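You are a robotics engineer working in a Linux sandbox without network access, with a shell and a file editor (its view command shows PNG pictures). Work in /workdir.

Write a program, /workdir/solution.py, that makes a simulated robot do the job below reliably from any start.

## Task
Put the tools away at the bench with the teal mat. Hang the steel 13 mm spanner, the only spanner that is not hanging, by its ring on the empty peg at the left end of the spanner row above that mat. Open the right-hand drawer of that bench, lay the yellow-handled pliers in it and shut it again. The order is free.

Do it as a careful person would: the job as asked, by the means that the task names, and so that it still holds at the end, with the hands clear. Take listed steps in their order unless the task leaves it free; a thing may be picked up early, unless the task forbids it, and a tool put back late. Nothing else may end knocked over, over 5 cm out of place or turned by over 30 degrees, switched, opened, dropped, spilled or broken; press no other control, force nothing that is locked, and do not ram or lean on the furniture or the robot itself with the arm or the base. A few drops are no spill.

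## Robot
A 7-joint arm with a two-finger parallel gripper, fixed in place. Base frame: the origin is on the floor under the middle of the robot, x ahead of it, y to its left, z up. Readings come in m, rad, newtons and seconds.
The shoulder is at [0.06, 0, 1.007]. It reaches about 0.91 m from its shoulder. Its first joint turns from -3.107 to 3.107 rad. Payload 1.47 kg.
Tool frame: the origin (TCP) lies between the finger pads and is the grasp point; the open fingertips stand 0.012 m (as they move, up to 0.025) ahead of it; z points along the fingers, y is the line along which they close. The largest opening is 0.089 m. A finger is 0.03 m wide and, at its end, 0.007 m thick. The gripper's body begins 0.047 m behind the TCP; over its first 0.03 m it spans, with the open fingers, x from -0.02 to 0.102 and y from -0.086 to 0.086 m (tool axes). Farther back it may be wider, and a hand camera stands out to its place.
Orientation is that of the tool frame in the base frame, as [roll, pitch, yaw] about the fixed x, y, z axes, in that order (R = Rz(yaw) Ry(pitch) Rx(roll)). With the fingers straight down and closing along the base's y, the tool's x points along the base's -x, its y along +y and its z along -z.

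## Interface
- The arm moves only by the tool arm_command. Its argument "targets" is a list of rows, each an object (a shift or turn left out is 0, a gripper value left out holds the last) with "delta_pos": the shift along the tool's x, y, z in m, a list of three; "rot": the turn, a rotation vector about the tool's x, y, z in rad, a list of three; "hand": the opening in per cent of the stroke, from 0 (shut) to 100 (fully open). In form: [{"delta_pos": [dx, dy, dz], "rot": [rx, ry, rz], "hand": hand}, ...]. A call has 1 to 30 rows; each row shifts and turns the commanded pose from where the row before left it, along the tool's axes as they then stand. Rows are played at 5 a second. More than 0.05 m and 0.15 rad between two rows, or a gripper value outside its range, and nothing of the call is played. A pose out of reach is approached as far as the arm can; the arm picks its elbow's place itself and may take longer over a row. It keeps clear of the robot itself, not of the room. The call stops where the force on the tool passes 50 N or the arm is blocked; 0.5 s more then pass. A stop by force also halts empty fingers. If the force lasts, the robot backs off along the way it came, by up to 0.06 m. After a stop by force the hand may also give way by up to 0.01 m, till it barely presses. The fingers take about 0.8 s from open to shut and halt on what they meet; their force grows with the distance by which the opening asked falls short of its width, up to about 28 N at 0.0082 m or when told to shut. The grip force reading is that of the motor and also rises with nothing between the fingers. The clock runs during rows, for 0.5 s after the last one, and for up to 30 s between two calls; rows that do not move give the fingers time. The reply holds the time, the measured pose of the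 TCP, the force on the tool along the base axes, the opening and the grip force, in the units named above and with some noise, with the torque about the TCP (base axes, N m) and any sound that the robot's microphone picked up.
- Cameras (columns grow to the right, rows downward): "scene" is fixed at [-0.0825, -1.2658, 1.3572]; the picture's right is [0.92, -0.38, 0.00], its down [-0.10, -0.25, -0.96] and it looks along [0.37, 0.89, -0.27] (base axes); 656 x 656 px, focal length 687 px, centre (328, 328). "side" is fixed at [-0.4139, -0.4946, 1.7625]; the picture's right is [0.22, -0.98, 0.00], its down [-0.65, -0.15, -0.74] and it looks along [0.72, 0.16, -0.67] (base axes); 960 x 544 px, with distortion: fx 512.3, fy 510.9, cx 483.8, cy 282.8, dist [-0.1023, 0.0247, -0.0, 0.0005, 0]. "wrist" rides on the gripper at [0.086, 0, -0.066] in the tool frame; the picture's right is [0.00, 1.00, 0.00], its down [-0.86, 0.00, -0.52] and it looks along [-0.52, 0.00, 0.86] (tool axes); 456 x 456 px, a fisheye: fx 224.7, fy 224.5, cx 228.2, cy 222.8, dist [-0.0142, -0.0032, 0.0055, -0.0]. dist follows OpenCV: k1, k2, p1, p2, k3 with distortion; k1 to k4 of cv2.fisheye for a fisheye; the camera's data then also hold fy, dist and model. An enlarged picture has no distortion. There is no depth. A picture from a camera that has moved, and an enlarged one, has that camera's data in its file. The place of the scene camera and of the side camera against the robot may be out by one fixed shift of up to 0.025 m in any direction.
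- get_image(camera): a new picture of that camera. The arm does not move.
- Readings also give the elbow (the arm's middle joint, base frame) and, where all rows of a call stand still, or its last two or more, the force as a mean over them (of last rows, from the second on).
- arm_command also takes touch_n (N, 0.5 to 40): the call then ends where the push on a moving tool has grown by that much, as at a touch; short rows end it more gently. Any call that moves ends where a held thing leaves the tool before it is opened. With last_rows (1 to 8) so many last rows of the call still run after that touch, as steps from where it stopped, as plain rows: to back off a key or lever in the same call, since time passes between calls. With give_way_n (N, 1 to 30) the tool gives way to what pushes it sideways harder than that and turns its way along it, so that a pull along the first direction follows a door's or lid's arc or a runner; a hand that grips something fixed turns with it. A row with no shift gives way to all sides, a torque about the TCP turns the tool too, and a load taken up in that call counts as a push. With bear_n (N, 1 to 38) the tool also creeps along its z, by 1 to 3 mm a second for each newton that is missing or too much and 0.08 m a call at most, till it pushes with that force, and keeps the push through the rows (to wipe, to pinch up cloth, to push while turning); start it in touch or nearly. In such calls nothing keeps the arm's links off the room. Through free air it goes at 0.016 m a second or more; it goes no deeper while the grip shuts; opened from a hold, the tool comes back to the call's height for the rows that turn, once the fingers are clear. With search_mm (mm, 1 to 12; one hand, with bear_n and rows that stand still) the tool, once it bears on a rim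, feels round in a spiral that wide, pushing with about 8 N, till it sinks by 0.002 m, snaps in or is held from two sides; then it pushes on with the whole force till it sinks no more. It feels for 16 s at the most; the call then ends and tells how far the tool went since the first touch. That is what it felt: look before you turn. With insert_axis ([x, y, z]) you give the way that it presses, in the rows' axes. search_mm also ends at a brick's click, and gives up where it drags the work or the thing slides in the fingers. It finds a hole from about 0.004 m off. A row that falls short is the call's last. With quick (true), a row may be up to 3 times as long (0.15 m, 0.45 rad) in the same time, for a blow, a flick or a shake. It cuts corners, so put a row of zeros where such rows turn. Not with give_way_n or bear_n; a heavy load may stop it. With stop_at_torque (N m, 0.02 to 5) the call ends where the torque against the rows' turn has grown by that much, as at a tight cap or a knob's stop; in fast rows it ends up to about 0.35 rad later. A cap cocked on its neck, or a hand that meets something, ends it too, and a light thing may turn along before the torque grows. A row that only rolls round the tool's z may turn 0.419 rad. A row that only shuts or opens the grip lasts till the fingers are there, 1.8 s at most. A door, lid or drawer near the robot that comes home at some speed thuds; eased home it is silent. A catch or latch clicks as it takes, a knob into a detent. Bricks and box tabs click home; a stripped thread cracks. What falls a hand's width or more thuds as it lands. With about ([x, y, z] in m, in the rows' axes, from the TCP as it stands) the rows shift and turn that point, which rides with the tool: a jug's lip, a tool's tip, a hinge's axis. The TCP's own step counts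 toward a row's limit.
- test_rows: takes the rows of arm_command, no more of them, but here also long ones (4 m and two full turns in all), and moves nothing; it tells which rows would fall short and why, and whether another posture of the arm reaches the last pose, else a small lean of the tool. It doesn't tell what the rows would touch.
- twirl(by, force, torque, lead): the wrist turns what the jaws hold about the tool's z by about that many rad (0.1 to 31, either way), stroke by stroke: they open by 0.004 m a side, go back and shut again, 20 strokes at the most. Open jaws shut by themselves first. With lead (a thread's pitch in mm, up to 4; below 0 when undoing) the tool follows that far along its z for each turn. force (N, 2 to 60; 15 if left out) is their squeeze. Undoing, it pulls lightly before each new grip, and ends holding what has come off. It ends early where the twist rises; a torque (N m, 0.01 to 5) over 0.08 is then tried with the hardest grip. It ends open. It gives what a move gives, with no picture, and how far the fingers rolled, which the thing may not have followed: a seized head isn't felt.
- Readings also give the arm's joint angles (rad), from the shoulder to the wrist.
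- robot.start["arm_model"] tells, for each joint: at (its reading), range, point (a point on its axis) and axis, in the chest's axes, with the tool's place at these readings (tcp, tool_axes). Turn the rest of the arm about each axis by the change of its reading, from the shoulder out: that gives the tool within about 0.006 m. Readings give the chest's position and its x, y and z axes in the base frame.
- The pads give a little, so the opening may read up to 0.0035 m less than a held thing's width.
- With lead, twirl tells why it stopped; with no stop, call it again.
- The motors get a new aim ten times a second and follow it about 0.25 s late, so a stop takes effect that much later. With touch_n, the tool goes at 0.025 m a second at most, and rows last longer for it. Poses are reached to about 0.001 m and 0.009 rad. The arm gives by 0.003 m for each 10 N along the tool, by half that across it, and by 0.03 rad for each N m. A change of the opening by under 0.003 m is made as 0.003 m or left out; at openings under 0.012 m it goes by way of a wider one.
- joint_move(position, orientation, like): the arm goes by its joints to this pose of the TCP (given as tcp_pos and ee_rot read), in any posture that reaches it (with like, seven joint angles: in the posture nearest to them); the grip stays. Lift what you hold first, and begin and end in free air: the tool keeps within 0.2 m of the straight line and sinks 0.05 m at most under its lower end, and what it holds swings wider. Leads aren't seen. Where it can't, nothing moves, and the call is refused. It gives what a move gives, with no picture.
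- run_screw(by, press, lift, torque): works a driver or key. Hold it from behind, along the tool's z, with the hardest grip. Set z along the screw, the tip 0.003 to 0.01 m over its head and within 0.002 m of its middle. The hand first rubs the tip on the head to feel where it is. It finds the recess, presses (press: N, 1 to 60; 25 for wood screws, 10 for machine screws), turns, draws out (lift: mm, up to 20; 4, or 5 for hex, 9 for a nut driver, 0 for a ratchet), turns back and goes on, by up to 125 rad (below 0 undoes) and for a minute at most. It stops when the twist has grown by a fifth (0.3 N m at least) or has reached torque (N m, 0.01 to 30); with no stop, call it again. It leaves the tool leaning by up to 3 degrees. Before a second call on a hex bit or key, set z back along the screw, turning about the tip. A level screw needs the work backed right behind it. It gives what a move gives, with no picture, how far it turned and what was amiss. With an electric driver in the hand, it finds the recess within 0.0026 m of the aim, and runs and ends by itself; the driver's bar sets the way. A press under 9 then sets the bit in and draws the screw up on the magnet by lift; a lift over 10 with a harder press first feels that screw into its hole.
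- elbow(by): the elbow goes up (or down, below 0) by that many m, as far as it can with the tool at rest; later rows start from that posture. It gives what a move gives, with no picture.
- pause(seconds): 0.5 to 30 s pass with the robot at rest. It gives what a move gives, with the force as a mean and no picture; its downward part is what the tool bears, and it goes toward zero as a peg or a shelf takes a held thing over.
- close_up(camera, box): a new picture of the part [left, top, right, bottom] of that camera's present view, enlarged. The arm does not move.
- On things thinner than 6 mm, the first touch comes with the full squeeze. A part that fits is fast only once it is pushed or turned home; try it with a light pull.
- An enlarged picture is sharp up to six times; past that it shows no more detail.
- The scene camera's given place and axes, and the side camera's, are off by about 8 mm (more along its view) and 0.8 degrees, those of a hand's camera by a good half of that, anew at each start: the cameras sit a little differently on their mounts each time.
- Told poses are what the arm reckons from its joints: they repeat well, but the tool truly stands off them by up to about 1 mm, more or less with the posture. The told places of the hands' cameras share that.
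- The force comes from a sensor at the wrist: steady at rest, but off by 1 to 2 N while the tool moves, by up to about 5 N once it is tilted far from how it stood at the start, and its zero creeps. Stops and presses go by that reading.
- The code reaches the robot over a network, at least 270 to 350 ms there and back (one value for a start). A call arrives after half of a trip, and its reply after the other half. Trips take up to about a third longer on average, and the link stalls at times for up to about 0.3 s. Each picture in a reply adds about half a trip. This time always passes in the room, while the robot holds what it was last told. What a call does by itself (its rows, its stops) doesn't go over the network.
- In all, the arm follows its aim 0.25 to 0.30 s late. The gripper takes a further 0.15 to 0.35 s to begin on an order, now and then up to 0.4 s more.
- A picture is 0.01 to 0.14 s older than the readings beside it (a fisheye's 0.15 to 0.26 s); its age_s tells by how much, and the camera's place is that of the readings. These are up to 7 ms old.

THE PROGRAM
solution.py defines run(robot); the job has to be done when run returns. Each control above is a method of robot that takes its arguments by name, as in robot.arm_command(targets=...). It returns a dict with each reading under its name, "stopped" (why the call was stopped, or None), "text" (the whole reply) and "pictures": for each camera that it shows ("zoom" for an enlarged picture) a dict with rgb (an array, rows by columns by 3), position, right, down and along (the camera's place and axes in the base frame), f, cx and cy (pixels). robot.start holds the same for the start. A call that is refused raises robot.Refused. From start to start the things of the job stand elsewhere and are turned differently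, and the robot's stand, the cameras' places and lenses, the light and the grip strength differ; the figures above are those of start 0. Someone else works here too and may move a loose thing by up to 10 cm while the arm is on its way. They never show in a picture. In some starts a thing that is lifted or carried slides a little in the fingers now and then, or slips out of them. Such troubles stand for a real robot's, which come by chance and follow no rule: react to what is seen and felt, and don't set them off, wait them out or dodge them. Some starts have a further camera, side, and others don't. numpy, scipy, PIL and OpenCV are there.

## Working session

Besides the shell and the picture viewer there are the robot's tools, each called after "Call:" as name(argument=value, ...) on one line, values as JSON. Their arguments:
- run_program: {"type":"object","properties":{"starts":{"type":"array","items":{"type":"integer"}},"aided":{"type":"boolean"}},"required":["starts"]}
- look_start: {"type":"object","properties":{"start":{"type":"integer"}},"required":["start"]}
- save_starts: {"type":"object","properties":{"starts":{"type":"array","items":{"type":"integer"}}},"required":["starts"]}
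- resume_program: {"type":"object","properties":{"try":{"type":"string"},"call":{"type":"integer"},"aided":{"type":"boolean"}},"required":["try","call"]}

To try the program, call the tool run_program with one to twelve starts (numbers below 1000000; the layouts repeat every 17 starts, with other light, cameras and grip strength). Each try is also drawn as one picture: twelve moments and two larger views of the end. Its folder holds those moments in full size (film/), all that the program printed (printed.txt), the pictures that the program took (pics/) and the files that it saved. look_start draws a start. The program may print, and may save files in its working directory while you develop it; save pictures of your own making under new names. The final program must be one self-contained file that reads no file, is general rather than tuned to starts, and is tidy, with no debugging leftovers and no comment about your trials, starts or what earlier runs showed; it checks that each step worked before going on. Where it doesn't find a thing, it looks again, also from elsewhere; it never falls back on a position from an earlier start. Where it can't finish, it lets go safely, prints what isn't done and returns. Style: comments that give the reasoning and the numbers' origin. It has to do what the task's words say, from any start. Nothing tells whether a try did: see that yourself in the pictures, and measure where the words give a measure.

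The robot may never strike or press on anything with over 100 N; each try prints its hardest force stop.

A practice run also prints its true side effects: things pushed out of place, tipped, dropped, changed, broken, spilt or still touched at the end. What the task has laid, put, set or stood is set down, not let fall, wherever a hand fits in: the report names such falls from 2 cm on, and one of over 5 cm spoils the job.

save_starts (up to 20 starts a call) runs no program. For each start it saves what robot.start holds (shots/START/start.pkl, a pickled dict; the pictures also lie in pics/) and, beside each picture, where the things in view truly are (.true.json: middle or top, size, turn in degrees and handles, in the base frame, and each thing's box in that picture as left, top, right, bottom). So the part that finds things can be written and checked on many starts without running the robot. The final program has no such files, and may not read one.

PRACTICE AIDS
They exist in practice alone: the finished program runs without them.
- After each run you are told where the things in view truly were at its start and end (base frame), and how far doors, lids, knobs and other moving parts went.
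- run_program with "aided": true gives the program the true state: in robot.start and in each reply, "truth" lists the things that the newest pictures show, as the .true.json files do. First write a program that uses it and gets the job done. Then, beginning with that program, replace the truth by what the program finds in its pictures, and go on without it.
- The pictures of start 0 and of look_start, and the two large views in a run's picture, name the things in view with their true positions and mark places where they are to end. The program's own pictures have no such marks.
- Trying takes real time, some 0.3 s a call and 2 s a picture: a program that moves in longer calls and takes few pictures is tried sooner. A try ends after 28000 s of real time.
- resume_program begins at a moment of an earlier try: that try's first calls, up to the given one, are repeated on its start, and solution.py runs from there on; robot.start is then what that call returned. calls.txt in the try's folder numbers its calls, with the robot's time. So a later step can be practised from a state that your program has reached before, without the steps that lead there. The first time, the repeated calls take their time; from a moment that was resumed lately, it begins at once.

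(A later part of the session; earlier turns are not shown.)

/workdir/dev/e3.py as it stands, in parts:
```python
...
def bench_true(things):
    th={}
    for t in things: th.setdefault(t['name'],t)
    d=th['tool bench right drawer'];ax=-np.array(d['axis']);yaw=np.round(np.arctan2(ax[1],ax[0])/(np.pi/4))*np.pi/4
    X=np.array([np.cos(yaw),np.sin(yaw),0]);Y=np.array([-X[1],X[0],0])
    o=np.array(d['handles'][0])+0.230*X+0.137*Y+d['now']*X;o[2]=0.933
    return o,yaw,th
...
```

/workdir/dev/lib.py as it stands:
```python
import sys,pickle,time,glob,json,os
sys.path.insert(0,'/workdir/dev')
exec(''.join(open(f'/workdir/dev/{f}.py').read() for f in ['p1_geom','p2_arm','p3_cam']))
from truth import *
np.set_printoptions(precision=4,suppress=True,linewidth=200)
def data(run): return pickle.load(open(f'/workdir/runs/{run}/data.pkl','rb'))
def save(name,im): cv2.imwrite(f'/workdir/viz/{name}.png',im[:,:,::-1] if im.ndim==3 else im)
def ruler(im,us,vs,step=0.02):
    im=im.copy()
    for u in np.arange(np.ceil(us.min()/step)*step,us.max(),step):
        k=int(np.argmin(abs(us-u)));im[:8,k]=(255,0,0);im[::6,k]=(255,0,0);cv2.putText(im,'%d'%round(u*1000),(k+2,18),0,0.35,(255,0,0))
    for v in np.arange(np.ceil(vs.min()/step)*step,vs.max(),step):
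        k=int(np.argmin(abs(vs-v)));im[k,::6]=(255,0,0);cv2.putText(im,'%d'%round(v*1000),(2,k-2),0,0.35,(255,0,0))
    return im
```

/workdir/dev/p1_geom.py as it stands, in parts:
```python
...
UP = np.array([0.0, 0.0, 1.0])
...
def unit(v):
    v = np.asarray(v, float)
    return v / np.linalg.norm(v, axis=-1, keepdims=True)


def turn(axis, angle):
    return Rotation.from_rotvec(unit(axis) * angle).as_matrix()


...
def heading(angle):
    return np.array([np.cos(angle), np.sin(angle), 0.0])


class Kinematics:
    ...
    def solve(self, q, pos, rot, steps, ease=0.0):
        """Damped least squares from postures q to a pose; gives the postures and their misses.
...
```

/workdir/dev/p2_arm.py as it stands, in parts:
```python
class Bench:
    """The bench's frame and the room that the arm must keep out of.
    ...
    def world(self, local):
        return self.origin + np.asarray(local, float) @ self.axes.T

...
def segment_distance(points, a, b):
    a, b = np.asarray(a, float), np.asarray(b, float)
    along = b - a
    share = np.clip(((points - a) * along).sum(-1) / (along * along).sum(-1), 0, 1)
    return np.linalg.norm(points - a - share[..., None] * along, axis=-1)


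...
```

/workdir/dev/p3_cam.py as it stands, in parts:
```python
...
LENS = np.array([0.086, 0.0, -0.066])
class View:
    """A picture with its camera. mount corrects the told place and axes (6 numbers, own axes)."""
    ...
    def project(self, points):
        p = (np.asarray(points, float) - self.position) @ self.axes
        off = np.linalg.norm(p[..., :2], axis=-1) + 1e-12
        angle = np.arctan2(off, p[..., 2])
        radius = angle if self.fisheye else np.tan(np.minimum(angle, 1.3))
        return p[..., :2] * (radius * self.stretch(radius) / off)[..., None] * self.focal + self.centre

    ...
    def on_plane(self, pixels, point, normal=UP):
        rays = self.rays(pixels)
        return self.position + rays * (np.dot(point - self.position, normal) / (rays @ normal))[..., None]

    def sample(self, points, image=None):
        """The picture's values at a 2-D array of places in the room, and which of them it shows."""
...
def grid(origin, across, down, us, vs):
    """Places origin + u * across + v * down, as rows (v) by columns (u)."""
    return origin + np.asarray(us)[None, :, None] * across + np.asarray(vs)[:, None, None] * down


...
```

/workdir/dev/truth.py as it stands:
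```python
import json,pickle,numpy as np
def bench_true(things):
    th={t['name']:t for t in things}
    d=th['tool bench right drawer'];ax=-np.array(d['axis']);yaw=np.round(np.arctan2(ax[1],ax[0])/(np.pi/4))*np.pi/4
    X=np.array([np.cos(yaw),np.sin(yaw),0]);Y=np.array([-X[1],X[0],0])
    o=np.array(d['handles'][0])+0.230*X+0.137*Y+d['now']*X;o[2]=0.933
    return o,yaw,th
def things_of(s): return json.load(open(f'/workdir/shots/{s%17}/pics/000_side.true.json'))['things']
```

View /workdir/viz/a.png

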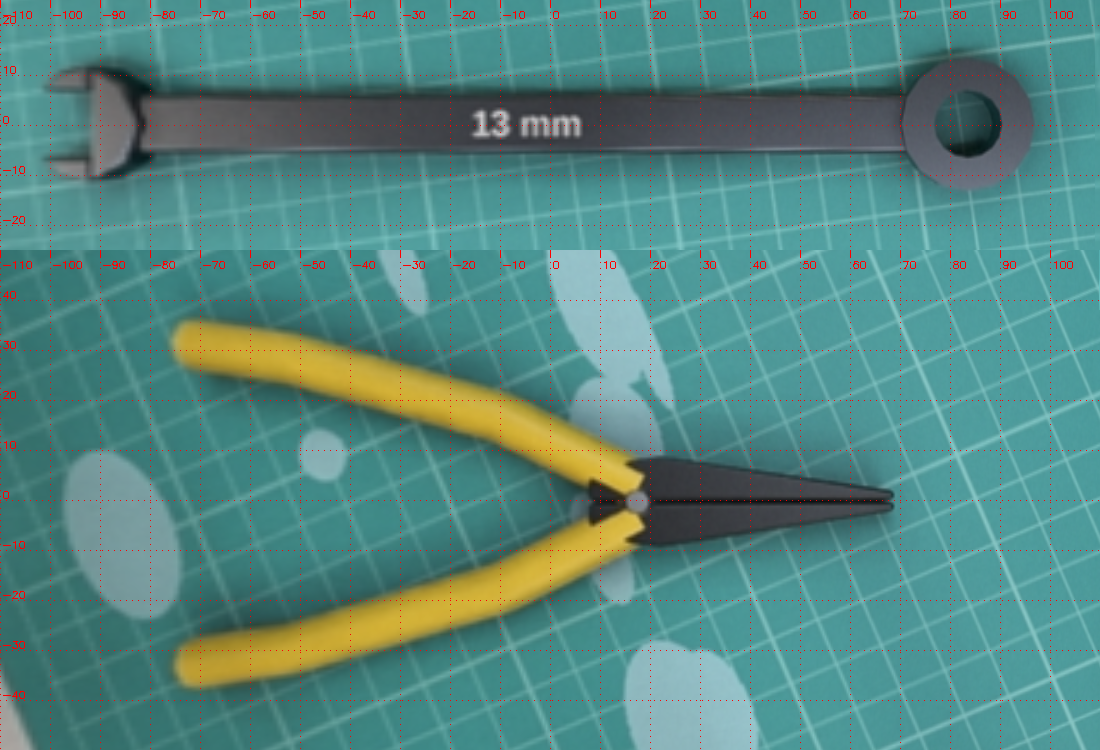

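```bash
cd /workdir; cat > dev/p4_mat.py <<'EOF'


MAT_SIZE = np.array([0.30, 0.45])   # an A3 cutting mat
MAT_THICKNESS = 0.003
USUAL_BENCH_HEIGHT = 0.93           # only to aim the first looks; the wrist camera measures it


def teal(rgb):
    """Teal is told by ratios of the colours, which light and exposure leave alone."""
    r, g, b = np.moveaxis(rgb.astype(np.float32), -1, 0)
    return (g > 1.3 * r + 4) & (b > 0.72 * g) & (b < 1.35 * g) & (g > 35)


def largest_blob(mask):
    count, labels, stats, _ = cv2.connectedComponentsWithStats(mask.astype(np.uint8))
    if count < 2:
        return np.zeros(mask.shape, bool)
    return labels == 1 + np.argmax(stats[1:, cv2.CC_STAT_AREA])


def rough_bench(views, shoulder, height):
    """The bench from the teal patch in any pictures, to a few centimetres; None if there is none."""
    cell = 0.004
    span = np.arange(-1.2, 1.2, cell)
    places = grid(np.array([0, 0, height]), np.array([1.0, 0, 0]), np.array([0, 1.0, 0]), span, span)
    best = None
    for view in views:
        colours, shown = view.sample(places)
        mask = (teal(colours) & shown).astype(np.uint8)
        mask = cv2.morphologyEx(mask, cv2.MORPH_CLOSE, np.ones((7, 7), np.uint8))
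        mask = largest_blob(cv2.morphologyEx(mask, cv2.MORPH_OPEN, np.ones((7, 7), np.uint8)))
        share = mask.sum() * cell ** 2 / MAT_SIZE.prod()
        if 0.55 < share < 1.4 and (best is None or abs(share - 1) < best[0]):
            best = abs(share - 1), places[mask][:, :2]
    if best is None:
        return None
    # The mat's own rectangle is laid over the patch, which a picture's border may have cut.
    points = best[1][::5]

    def overhang(guess):
        local = (points - guess[:2]) @ turn(UP, guess[2])[:2, :2]
        return np.sum(np.maximum(np.abs(local) - 0.95 * MAT_SIZE / 2, 0) ** 2)

    fits = [minimize(overhang, [*points.mean(axis=0), yaw], method="Powell") for yaw in np.arange(0, 3, 0.5)]
    x, y, yaw = min(fits, key=lambda fit: fit.fun).x
    # The robot stands in the aisle, so the pegboard is on the mat's far side.
    if np.dot(heading(yaw)[:2], np.array([x, y]) - shoulder[:2]) < 0:
        yaw += np.pi
    return Bench([x, y, height], yaw)


def mat_edges(view, bench, reach):
    """Where the picture passes from the mat to the white top: rows of (column, row, axis, sign)."""
    found = []
    across = np.linspace(-reach, reach, 61)
    for axis in (0, 1):
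        for sign in (-1, 1):
            out, along = sign * bench.axes[:, axis], bench.axes[:, 1 - axis]
            spots = np.linspace(-0.9, 0.9, 25) * MAT_SIZE[1 - axis] / 2
            places = grid(bench.origin + out * MAT_SIZE[axis] / 2, out, along, across, spots)
            colours, shown = view.sample(places)
            for line, colour, seen in zip(places, colours.astype(np.float32), shown):
                inside = np.flatnonzero(teal(colour))
                if not seen.all() or len(inside) < 5 or inside[-1] > len(across) - 5:
                    continue
                # Red differs most between the two. The edge is where it is halfway up.
                red, last = colour[:, 0], inside[-1]
                margin = int(np.ceil(0.005 / (across[1] - across[0])))
                low, high = np.median(red[inside]), red[last:last + margin + 1].max()
                if high < 1.7 * low or last - margin < 0:
                    continue
                top = last + int(np.argmax(red[last:last + margin + 1]))
                k = np.flatnonzero(red[:top] < (low + high) / 2)[-1]
                share = ((low + high) / 2 - red[k]) / (red[k + 1] - red[k])
                found.append([*view.project(line[k] + share * (line[k + 1] - line[k])), axis, sign])
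    return np.array(found).reshape(-1, 4)


def fit_bench(pictures, bench):
    """Fit the mat's pose and the wrist camera's mount to the mat's edges in several pictures.

    The mount is told some millimetres wrong, as much as the ring has play on the peg. Views
    with the hand turned differently tell that error from the mat's own place.
    """
    state = np.concatenate([bench.origin, [bench.yaw], MAT_SIZE, np.zeros(6)])

    def misses(state, edges):
        guess, size, mount = Bench(state[:3], state[3]), state[4:6], state[6:]
        out = []
        for picture, edge in zip(pictures, edges):
            view, axis, sign = View(picture, mount), edge[:, 2].astype(int), edge[:, 3]
            lens, rays = guess.local(view.position), view.rays(edge[:, :2]) @ guess.axes
            # Of a side that faces the camera, the lower edge is seen against the bench.
            level = np.where(lens[axis] * sign > size[axis] / 2, -MAT_THICKNESS, 0.0)
            points = lens + rays * ((level - lens[2]) / rays[:, 2])[:, None]
            out.append((points[np.arange(len(edge)), axis] * sign - size[axis] / 2) / 0.0006)
        return np.concatenate(out + [(size - MAT_SIZE) / 0.0005, mount[:3] / 0.004, mount[3:] / 0.007])

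    for reach in (0.03, 0.012, 0.009):
        bench = Bench(state[:3], state[3])
        edges = [mat_edges(View(picture, state[6:]), bench, reach) for picture in pictures]
        if sum(len(edge) > 25 for edge in edges) < 3:
            return None
        fit = least_squares(misses, state, args=(edges,), loss="soft_l1", x_scale=0.01)
        state = fit.x
    if np.median(np.abs(fit.fun)) > 1.5:
        return None
    return Bench(state[:3], state[3]), state[6:]
EOF
sed -i "s/\['p1_geom','p2_arm','p3_cam'\]/sorted(os.path.basename(f)[:-3] for f in glob.glob('\/workdir\/dev\/p[0-9]_*.py'))/" dev/lib.py
cat > dev/t7.py <<'EOF'
from lib import *
for s in range(17):
    st=pickle.load(open(f'/workdir/shots/{s}/start.pkl','rb'));o,yaw,th=bench_true(things_of(s));T=Bench(o,yaw)
    out=[]
    for cams in (['scene'],['side'],['wrist']):
        t=time.time();B=rough_bench([View(st['pictures'][c]) for c in cams],np.array([0.06,0,1]),0.93)
        out.append('none' if B is None else '%s %5.1f'%((T.local(B.origin)[:2]*1000).round(),np.degrees((B.yaw-yaw+np.pi)%(2*np.pi)-np.pi)))
    print(s,out,round(time.time()-t,2))
for s in (0,3,8,9):
    d=data(f'005_start{s}');o,yaw,th=d['truth'];T=Bench(o,yaw)
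    for keys in (['v1','v2','v3'],['v1','v2','v5'],['v1','v2','v3','v5'],['v1','v2','v3','v4','v5']):
        t=time.time();P=[d[k] for k in keys];B=rough_bench([View(p) for p in P],np.array([0.06,0,1]),0.93)
        B,m=fit_bench(P,B);print(s,keys,(T.local(B.origin)*1000).round(1),round(np.degrees((B.yaw-yaw+np.pi)%(2*np.pi)-np.pi),2),(m*1000).round(1),[len(mat_edges(View(p,m),B,0.009)) for p in P],round(time.time()-t,2))
EOF
cd dev; python3 t7.py
```

```text
0 ['[-7. 19.]   0.4', '[ 6. 12.]   0.7', '[ 9. -2.]   0.2'] 0.11
1 ['[-61. -15.]  -0.1', '[ 1. 14.]  -0.8', '[ 2. -5.]  -0.8'] 0.08
2 ['[20. 18.]  -0.1', '[15. 17.]   0.1', '[ 2. -4.]   0.8'] 0.11
3 ['[  4. -15.]   0.7', '[  6. -21.]  -0.3', 'none'] 0.06
4 ['[-13.  16.]   0.7', '[20. 14.]  -0.0', '[4. 0.]  -0.1'] 0.09
5 ['[-0. 18.]   0.0', '[25. -3.]   1.0', 'none'] 0.05
6 ['[28. 13.]  -0.3', '[26.  1.]   0.2', '[12. -3.]   0.0'] 0.1
7 ['[-10.  32.]   0.4', '[-21.  12.]   0.3', 'none'] 0.05
8 ['[12. 12.]  -1.0', '[  9. -10.]  -0.5', '[-6.  7.]   0.2'] 0.09
9 ['[-1. -4.]  -1.0', '[ -2. -14.]   0.2', '[ 6. -2.]   0.0'] 0.09
10 ['[76. 61.]   0.5', '[ 5. -8.]   0.3', 'none'] 0.05
11 ['[71. 43.]  -0.3', '[10. 12.]  -0.5', '[ 3. -9.]  -0.3'] 0.09
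12 ['[-3.  3.]  -0.5', '[-10. -21.]  -0.2', 'none'] 0.05
13 ['[101.  38.]  -1.7', '[8. 3.]   0.1', '[-7.  2.]  -0.4'] 0.09
14 ['[ 9. -8.]  -0.3', '[-3. -5.]  -0.7', '[ 5. -8.]   0.1'] 0.08
15 ['[19.  7.]   0.1', '[-19.  12.]   0.3', 'none'] 0.05
16 ['[ 7. 35.]   0.2', '[-3.  9.]   0.0', '[-3.  4.]   0.1'] 0.1
0 ['v1', 'v2', 'v3'] [ 0.3  0.4 -0.6] -0.01 [ 1.6  0.2  6.   8.  -2.   3.8] [100, 95, 100] 0.38
0 ['v1', 'v2', 'v5'] [ 0.7  0.2 -0.8] 0.04 [ 1.4  0.   6.   7.5 -2.   3.3] [100, 95, 100] 0.36
0 ['v1', 'v2', 'v3', 'v5'] [ 0.3  0.4 -0.5] -0.05 [ 1.3  0.2  5.6  7.7 -1.7  4.5] [100, 95, 100, 100] 0.44
0 ['v1', 'v2', 'v3', 'v4', 'v5'] [ 0.2  0.3 -0.3] 0.01 [ 1.5 -0.   5.7  7.5 -2.1  3.6] [100, 95, 100, 100, 100] 0.55
3 ['v1', 'v2', 'v3'] [-0.9 -0.6 -0.7] 0.2 [-0.8 -2.6  0.9 -3.2  2.1  3. ] [100, 73, 100] 0.36
3 ['v1', 'v2', 'v5'] [-0.5 -0.5 -1.2] 0.07 [-0.5 -2.4  1.7 -2.3  0.9  4.6] [100, 73, 100] 0.35
3 ['v1', 'v2', 'v3', 'v5'] [-0.9 -0.5 -0.7] 0.09 [-0.6 -2.3  1.  -2.5  1.   4.3] [100, 73, 100, 100] 0.43
3 ['v1', 'v2', 'v3', 'v4', 'v5'] [-1.2 -0.7 -0.4] 0.15 [-0.4 -2.4  0.6 -2.9  0.8  3. ] [100, 73, 100, 100, 100] 0.53
8 ['v1', 'v2', 'v3'] [-0.9  1.3  0.7] -0.24 [-2.6  2.8 -0.9  0.5  0.5  8.2] [100, 96, 100] 0.36
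8 ['v1', 'v2', 'v5'] [-1.6  0.8  1.2] 0.0 [-1.6  1.6 -2.  -2.1 -0.2  4.1] [100, 96, 100] 0.37
8 ['v1', 'v2', 'v3', 'v5'] [-0.7  1.2  0.3] -0.13 [-2.7  1.5 -0.8 -2.2  1.3  7. ] [100, 96, 100, 100] 0.44
8 ['v1', 'v2', 'v3', 'v4', 'v5'] [-0.7  1.1  0.2] -0.08 [-2.6  1.4 -0.8 -2.3  1.2  6.4] [100, 96, 100, 100, 100] 0.52
9 ['v1', 'v2', 'v3'] [-0.8 -0.   0. ] 0.25 [-5.9 -0.4 -2.6  1.8  1.5 -1.7] [97, 92, 99] 0.34
9 ['v1', 'v2', 'v5'] [-0.3 -0.1 -0.4] 0.23 [-5.9 -0.5 -1.9  1.7  0.8 -0.8] [97, 92, 97] 0.33
9 ['v1', 'v2', 'v3', 'v5'] [-0.9  0.1  0.2] 0.16 [-5.9 -0.4 -2.8  1.7  0.7 -0.3] [97, 92, 99, 97] 0.42
9 ['v1', 'v2', 'v3', 'v4', 'v5'] [-0.8 -0.   0.2] 0.2 [-5.9 -0.4 -2.9  1.6  0.8 -0.9] [97, 92, 99, 98, 97] 0.49
```

```bash
cd /workdir; cat >> dev/lib.py <<'EOF'
def calib(d):
    P=[d[k] for k in ['v1','v2','v3','v5']];B=rough_bench([View(p) for p in P],np.array([0.06,0,1]),0.93)
    return fit_bench(P,B)
EOF
cat > dev/t8.py <<'EOF'
from lib import *
rows=[]
for s in (0,3,8,9):
    d=data(f'005_start{s}');B,m=calib(d);ims=[]
    us=np.arange(-0.25,0.3,0.001);vs=np.arange(0.45,0.15,-0.0012)
    im,sh=View(d['b1'],m).sample(grid(B.world([0.188,0,0]),-B.left,UP,us,vs));im[~sh]=0;ims.append(im)
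    for k in range(3):
        us=np.arange(-0.02,0.02,0.00016);vs=us[::-1]
        im,sh=View(d[f'h{k}_z'],m).sample(grid(B.world([0.161,0.056,0.386]),-B.left,UP,us,vs));im[~sh]=0;ims.append(im[:250])
    rows.append(np.hstack([i[:250] for i in ims]))
save('a',np.vstack(rows))
EOF
cd dev; python3 t8.py
```

```text
(no output)
```

View /workdir/viz/a.png

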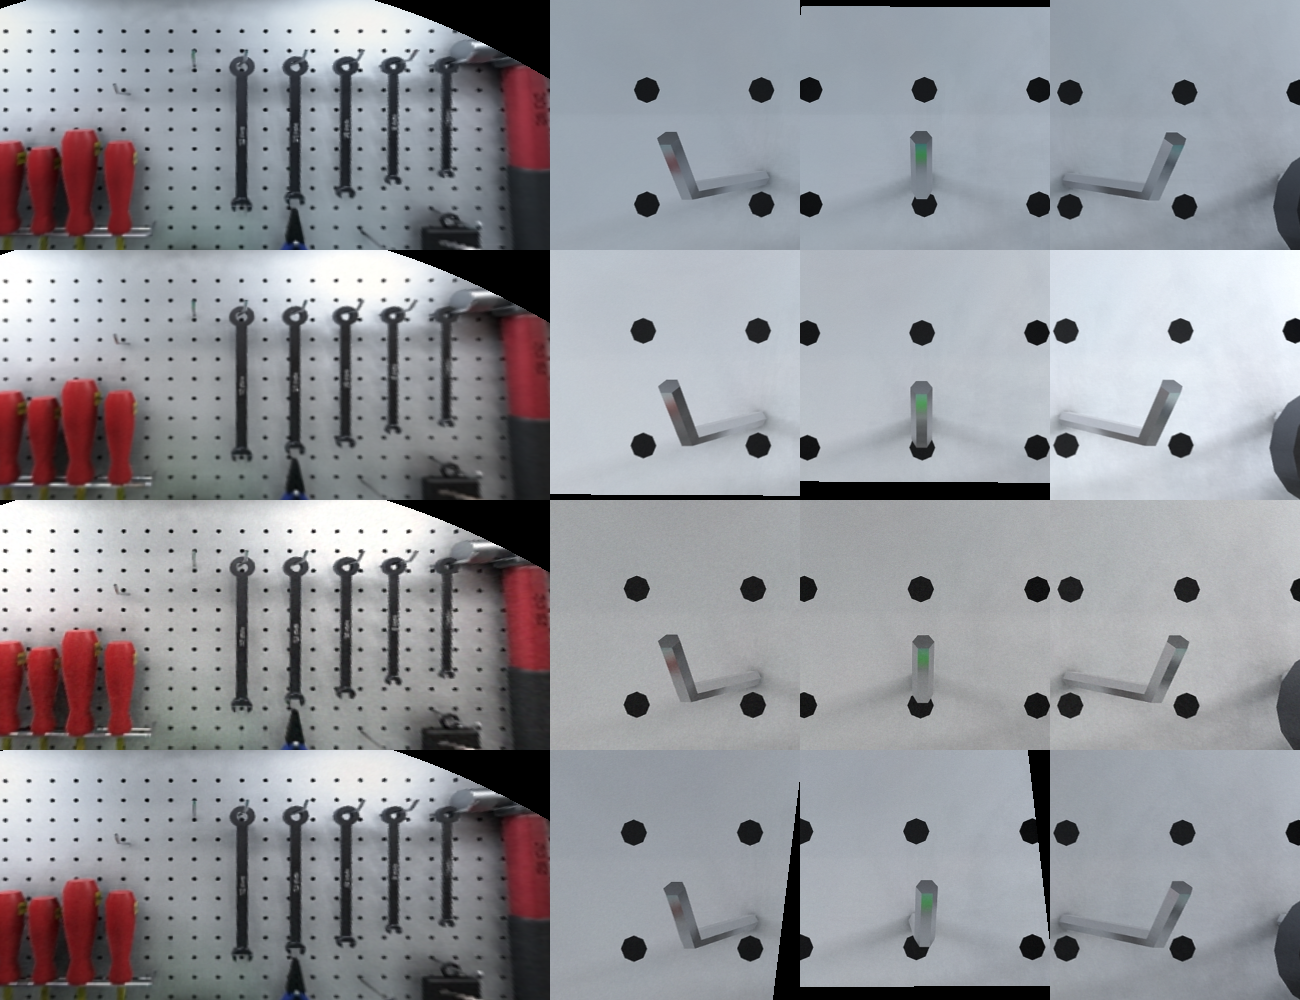

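```bash
cd /workdir; cat > dev/p5_find.py <<'EOF'


# The tools' outlines, measured in close-ups from above. x runs from the middle towards the
# spanner's ring and towards the pliers' jaws.
RING_AT, RING_RADIUS, HOLE_RADIUS, RING_THICKNESS = 0.085, 0.0126, 0.0066, 0.008
SHANK_WIDTH, HANDLE_WIDTH = 0.011, 0.0095
HANDLE_LINE = np.array([(0.016, 0.003), (-0.008, 0.0152), (-0.050, 0.028), (-0.068, 0.0315)])


def spanner_outline(p):
    """Signed distance from the spanner's outline, negative inside."""
    x, y = p[..., 0], np.abs(p[..., 1])
    ring = np.abs(np.hypot(x - RING_AT, y) - (RING_RADIUS + HOLE_RADIUS) / 2) - (RING_RADIUS - HOLE_RADIUS) / 2
    shank = np.maximum(np.abs(x + 0.004) - 0.079, y - SHANK_WIDTH / 2)
    head = np.maximum(np.hypot(x + 0.089, y) - 0.0112, -0.089 - x)
    jaws = np.maximum(np.abs(x + 0.093) - 0.0045, np.abs(y - 0.0085) - 0.0023)
    return np.minimum.reduce([ring, shank, head, jaws])


def handles_outline(p):
    """Signed distance from the pliers' two yellow handles."""
    p = np.stack([p[..., 0], np.abs(p[..., 1])], axis=-1)
    return np.minimum.reduce([segment_distance(p, a, b)
                              for a, b in zip(HANDLE_LINE, HANDLE_LINE[1:])]) - HANDLE_WIDTH / 2


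def pliers_outline(p):
    jaws = segment_distance(p, (0.02, 0), (0.068, 0)) - np.interp(p[..., 0], (0.02, 0.068), (0.009, 0.003))
    return np.minimum(handles_outline(p), jaws)


def steel_evidence(colours, on_mat, shown):
    """From -1 to 1: grey where the mat is teal, and dark where the bench is white."""
    r, g, _ = np.moveaxis(colours.astype(np.float32) + 4, -1, 0)
    if (on_mat & shown).sum() < 100:
        return np.zeros_like(r)
    mat_ratio, mat_green = np.median((r / g)[on_mat & shown]), np.median(g[on_mat & shown])
    grey = np.clip((r / g - mat_ratio - 0.24) / 0.12, -1, 1)
    dark = np.clip((0.85 - g / mat_green) / 0.15, -1, 1)
    return np.where(on_mat, grey, dark)


def yellow_evidence(colours, *_):
    r, g, b = np.moveaxis(colours.astype(np.float32) + 4, -1, 0)
    return np.clip(np.minimum((g - b) / g - 0.3, np.minimum(r / g - 0.9, g / r - 0.6)) / 0.1, -1, 1)


def hidden_by_hand(view, places, opening):
    """Which places the fingers or the gripper's body hide from the wrist camera."""
    # The camera's told axes in the tool frame give the tool's axes back.
    own = np.array([[0, -0.857, -0.516], [1, 0, 0], [0, -0.516, 0.857]])
    rays = (places - view.position) @ view.axes @ own.T
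    inward = np.minimum(rays[..., 0], -1e-6)
    hidden = LENS[2] + rays[..., 2] * (0.03 - LENS[0]) / inward < -0.04
    for face in (0.018, 0.0, -0.018):
        reach = (face - LENS[0]) / inward
        y, z = np.abs(rays[..., 1] * reach), LENS[2] + rays[..., 2] * reach
        hidden |= (reach < 1) & (z < 0.028) & (y > opening / 2 - 0.004) & (y < opening / 2 + 0.02 + 0.6 * (0.028 - z))
    return hidden


def stencil(outline, points):
    """Weights that sum to 1/2 inside an outline and to -1/2 on a band round it."""
    distance = outline(points)
    inside, band = distance < 0, (distance > 0) & (distance < 0.005)
    return (0.5 * inside / inside.sum() - 0.5 * band / band.sum()).astype(np.float32)


def match_outline(evidence, xs, ys, outline):
    """The (x, y, yaw) where an outline fits a map of evidence (rows y, columns x), and its score."""
    cell = xs[1] - xs[0]
    coarse = cv2.GaussianBlur(evidence, (0, 0), 0.0012 / cell)[::2, ::2]
    span = np.arange(-53, 54) * 2 * cell
    square = np.stack(np.meshgrid(span, span), axis=-1)
    peaks = []
    for yaw in np.radians(np.arange(0, 360, 4)):
        scores = cv2.filter2D(coarse, -1, stencil(outline, square @ turn(UP, yaw)[:2, :2]),
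                              borderType=cv2.BORDER_CONSTANT)
        row, column = np.unravel_index(scores.argmax(), scores.shape)
        peaks.append((scores.max(), xs[2 * column], ys[2 * row], yaw))
    peaks.sort(reverse=True)

    span = np.arange(-0.106, 0.106, 0.0007)
    points = np.stack(np.meshgrid(span, span), axis=-1).reshape(-1, 2)
    weights = stencil(outline, points)
    points, weights = points[weights != 0], weights[weights != 0]
    smooth = cv2.GaussianBlur(evidence, (0, 0), 0.7)

    def misfit(guess):
        at = ((points @ turn(UP, guess[2])[:2, :2].T + guess[:2] - (xs[0], ys[0])) / cell).astype(np.float32)
        return -float(cv2.remap(smooth, at[None, :, 0], at[None, :, 1], cv2.INTER_LINEAR)[0] @ weights)

    # The spanner's ends differ little, so the best fit is also tried end for end.
    guesses = [peak[1:] for peak in peaks[:3]] + [np.add(peaks[0][1:], (0, 0, np.pi))]
    steps = np.vstack([np.zeros(3), np.diag([0.003, 0.003, 0.03])])
    fits = [minimize(misfit, guess, method="Nelder-Mead",
                     options={"initial_simplex": guess + steps, "xatol": 1e-4, "fatol": 1e-4})
            for guess in map(np.array, guesses)]
    best = min(fits, key=lambda fit: fit.fun)
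    return best.x, -best.fun


class Lying:
    """A tool that lies flat: its middle on the surface below it, and its axes."""

    def __init__(self, middle, yaw, score):
        self.middle, self.yaw, self.score = middle, yaw, score
        self.axes = turn(UP, yaw)

    def world(self, x, y):
        return self.middle + self.axes @ np.array([x, y, 0.0])

    def moved_from(self, other):
        """How far its ends have gone, at most."""
        return max(np.linalg.norm(self.world(x, 0) - other.world(x, 0)) for x in (-0.07, 0.07))


def find_lying(view, opening, bench, kind, area=(-0.21, 0.2, -0.37, 0.37), level=0.0):
    """Look for a tool in an area (x and y from and to) at a level of the bench frame; or None."""
    xs, ys = np.arange(area[0], area[1], 0.001), np.arange(area[2], area[3], 0.001)
    # Both tools are widest about 5 mm above what they lie on.
    places = grid(bench.world([0, 0, level + 0.005]), bench.ahead, bench.left, xs, ys)
    colours, shown = view.sample(places)
    shown &= ~hidden_by_hand(view, places, opening)
    behind = bench.local(view.on_plane(view.project(places), bench.origin))
    on_mat = np.all(np.abs(behind[..., :2]) < MAT_SIZE / 2 - 0.001, axis=-1)
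    evidence = (kind.evidence(colours, on_mat, shown) * shown).astype(np.float32)
    (x, y, yaw), score = match_outline(evidence, xs, ys, kind.marked)
    return Lying(bench.world([x, y, level]), bench.yaw + yaw, score) if score > 0.42 else None


def shade(view, places, reach):
    """How much darker than the white board around it each place is (0 to 1); reach is in cells."""
    colours, shown = view.sample(places)
    grey = cv2.GaussianBlur(colours.astype(np.float32).mean(axis=-1), (0, 0), 0.8)
    board = cv2.morphologyEx(grey, cv2.MORPH_CLOSE, np.ones((reach, reach), np.uint8))
    return np.clip(1 - grey / (cv2.blur(board, (reach, reach)) + 1), 0, 1) * shown


def triangulate(origins, targets):
    """The place nearest to the rays from origins through targets, and their worst miss."""
    across = [np.eye(3) - np.outer(ray, ray) for ray in unit(np.subtract(targets, origins))]
    place = np.linalg.solve(sum(across), sum(m @ origin for m, origin in zip(across, origins)))
    return place, max(np.linalg.norm(m @ (place - origin)) for m, origin in zip(across, origins))


def hanging_rings(view, bench, depth):
    """The rings of the row of spanners above the mat, left to right, as seen on an upright plane."""
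    def hanging(p):
        ring = np.abs(np.hypot(p[..., 0], p[..., 1]) - 0.0085) - 0.003
        return np.minimum(ring, np.maximum(np.abs(p[..., 0]) - 0.004, np.abs(p[..., 1] - 0.025) - 0.015))

    places = grid(bench.world([depth, 0, 0]), -bench.left, -UP,
                  np.arange(-0.3, 0.3, 0.001), np.arange(-0.5, -0.1, 0.001))
    dark = (np.clip(shade(view, places, 41) / 0.3, 0, 2) - 1).astype(np.float32)
    span = np.arange(-45, 46) * 0.001
    scores = cv2.filter2D(dark, -1, stencil(hanging, np.stack(np.meshgrid(span, span), axis=-1)))
    # A ring counts only with 0.1 m of dark shank below it and light board beside that.
    shank = np.roll(cv2.blur(dark, (3, 100)), -65, axis=0)
    beside = np.maximum(np.roll(shank, 13, axis=1), np.roll(shank, -13, axis=1))
    scores[(shank < 0.4) | (beside > -0.3)] = 0
    rows, columns = np.nonzero((scores > 0.5) & (scores == cv2.dilate(scores, np.ones((201, 31), np.uint8))))
    if len(rows) < 3:
        return []
    return [places[row, column] for column, row in sorted(zip(columns, rows)) if abs(row - np.median(rows)) < 10]


def next_peg(views, bench):
    """Where the tip of the peg left of the hanging spanners should be, and the first ring; or None."""
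    rows = [hanging_rings(view, bench, 0.19) for view in views]
    if min(map(len, rows)) < 3:
        return None
    origins = [view.position for view in views]
    rings = [triangulate(origins, seen) for seen in zip(*rows)]
    if max(miss for _, miss in rings) > 0.005:
        return None
    local = bench.local([ring for ring, _ in rings])
    pitch, first = np.polyfit(np.arange(len(local)), local[:, 1], 1)
    # The hooks' tips stand 27 mm in front of the rings' middles and 15 mm above them.
    return bench.world([np.median(local[:, 0]) - 0.027, first - pitch, np.median(local[:, 2]) + 0.015])


def peg_tip(views, bench, near):
    """The middle of the hook's end face, from level close-ups; or None.

    The chrome hook is nearly as light as the board, but its end mirrors the dark shelf. It is
    the one dark spot with board above and beside it that all views put in the same place.
    """
    cell = 0.0002
    span = np.arange(-0.016, 0.016, cell)
    u, v = np.meshgrid(*[np.arange(-20, 21) * cell] * 2)
    spot, arch = np.hypot(u, v) < 0.0016, (np.abs(np.hypot(u, v) - 0.0027) < 0.0005) & (v < 0.0005)
    kernel = (spot / spot.sum() - arch / arch.sum()).astype(np.float32)
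    best = (0.0, None)
    for depth in np.arange(-0.018, 0.018, 0.0004):
        places = grid(near + depth * bench.ahead, -bench.left, -UP, span, span)
        scores = []
        for view in views:
            dark = shade(view, places, 35).astype(np.float32)
            # The board's holes are black, the end face only grey.
            dark[cv2.dilate((dark > 0.72).astype(np.uint8), np.ones((7, 7), np.uint8)) > 0] = 0
            scores.append(np.maximum(cv2.filter2D(dark, -1, kernel), 0))
        agreed = np.prod(scores, axis=0) ** (1 / len(views))
        if agreed.max() > best[0]:
            best = agreed.max(), places[np.unravel_index(agreed.argmax(), agreed.shape)]
    peg_tip.score = best[0]
    return best[1] if best[0] > 0.2 else None
EOF
cat > dev/t9.py <<'EOF'
from lib import *
class S: evidence=staticmethod(steel_evidence);marked=staticmethod(spanner_outline)
class Pl: evidence=staticmethod(yellow_evidence);marked=staticmethod(handles_outline)
for s in (0,3,8,9):
    d=data(f'005_start{s}');B,m=calib(d);o,yaw,th=d['truth'];T=Bench(o,yaw)
    t=time.time();V=[View(d[k],m) for k in('b1','b2')]
    print([len(hanging_rings(v,B,0.19)) for v in V]);g=next_peg(V,B);print('guess',T.local(g),time.time()-t)
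    p=peg_tip([View(d[f'h{k}_z'],m) for k in range(3)],B,g);print('tip',T.local(p),peg_tip.score,time.time()-t)
    for k in ['v1','v2','v3','v5','spanner','pliers']:
      if k in d:
        out=[]
        for n,K in (('spanner',S),('pliers',Pl)):
            t=time.time();L=find_lying(View(d[k],m),0.089,B,K)
            out.append('None' if L is None else '%s %5.1f sc %.2f'%(((L.middle-th[n]['centre'])[:2]*1000).round(1),(np.degrees(L.yaw)-th[n]['yaw']+180)%360-180,L.score))
        print('  ',k,out,round(time.time()-t,1))
d=data('005_start3');B,m=calib(d);ims=[]
for k in('d0','d1'):
    im,sh=View(d[k],m).sample(grid(B.world([-0.202,0,0]),-B.left,-UP,np.arange(-0.2,0.45,0.001),np.arange(-0.02,0.25,0.001)));im[~sh]=0;ims.append(im)
save('a',np.hstack(ims))
EOF
cd dev; python3 t9.py
```

```text
[3, 4]
guess [0.159  0.004  0.3853] 0.17206573486328125
tip [nan nan nan] 0.0 1.1306111812591553
   v1 ['[ 1.3 -0.6]   0.1 sc 0.80', '[ 2.7 -3.8]   0.1 sc 0.80'] 0.6
   v2 ['[ 1.7 -0.8]   0.1 sc 0.74', '[ 1.4 -3.1]  -0.3 sc 0.80'] 0.6
   v3 ['[0.5 0.7]   0.5 sc 0.75', '[ 1.4 -3.1]  -0.1 sc 0.81'] 0.6
   v5 ['[ 0.6 -0.8]   0.1 sc 0.70', '[ 1.5 -2.9]  -0.4 sc 0.71'] 0.6
   spanner ['[ 1.2 -0.2]   0.3 sc 0.82', 'None'] 0.6
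[3, 4]
guess [0.1598 0.0042 0.3855] 0.1661829948425293
tip [nan nan nan] 0.0 1.1293234825134277
   v1 ['[-0.6 -0.1]  -0.2 sc 0.80', '[2.2 3.4]  -0.0 sc 0.81'] 0.6
   v2 ['[ 1.1 -0.7]  -0.2 sc 0.80', '[2.4 2.7]   0.3 sc 0.74'] 0.6
   v3 ['[-1.1 -0.3]  -0.1 sc 0.69', '[1.5 2.6]   0.0 sc 0.79'] 0.6
   v5 ['[-1.1 -0.5]  -0.2 sc 0.77', '[1.9 3.9]   0.1 sc 0.76'] 0.6
   spanner ['[ 1.  -0.8]  -0.2 sc 0.84', 'None'] 0.6
   pliers ['[176.3  56.1]  58.5 sc 0.46', '[1.1 2.5]   0.1 sc 0.78'] 0.6
[0, 4]
guess [nan nan nan] 0.14582037925720215Traceback (most recent call last):
  File "/workdir/dev/t9.py", line 8, in <module>
    p=peg_tip([View(d[f'h{k}_z'],m) for k in range(3)],B,g);print('tip',T.local(p),peg_tip.score,time.time()-t)
  File "<string>", line 737, in peg_tip
TypeError: unsupported operand type(s) for +: 'NoneType' and 'float'
```

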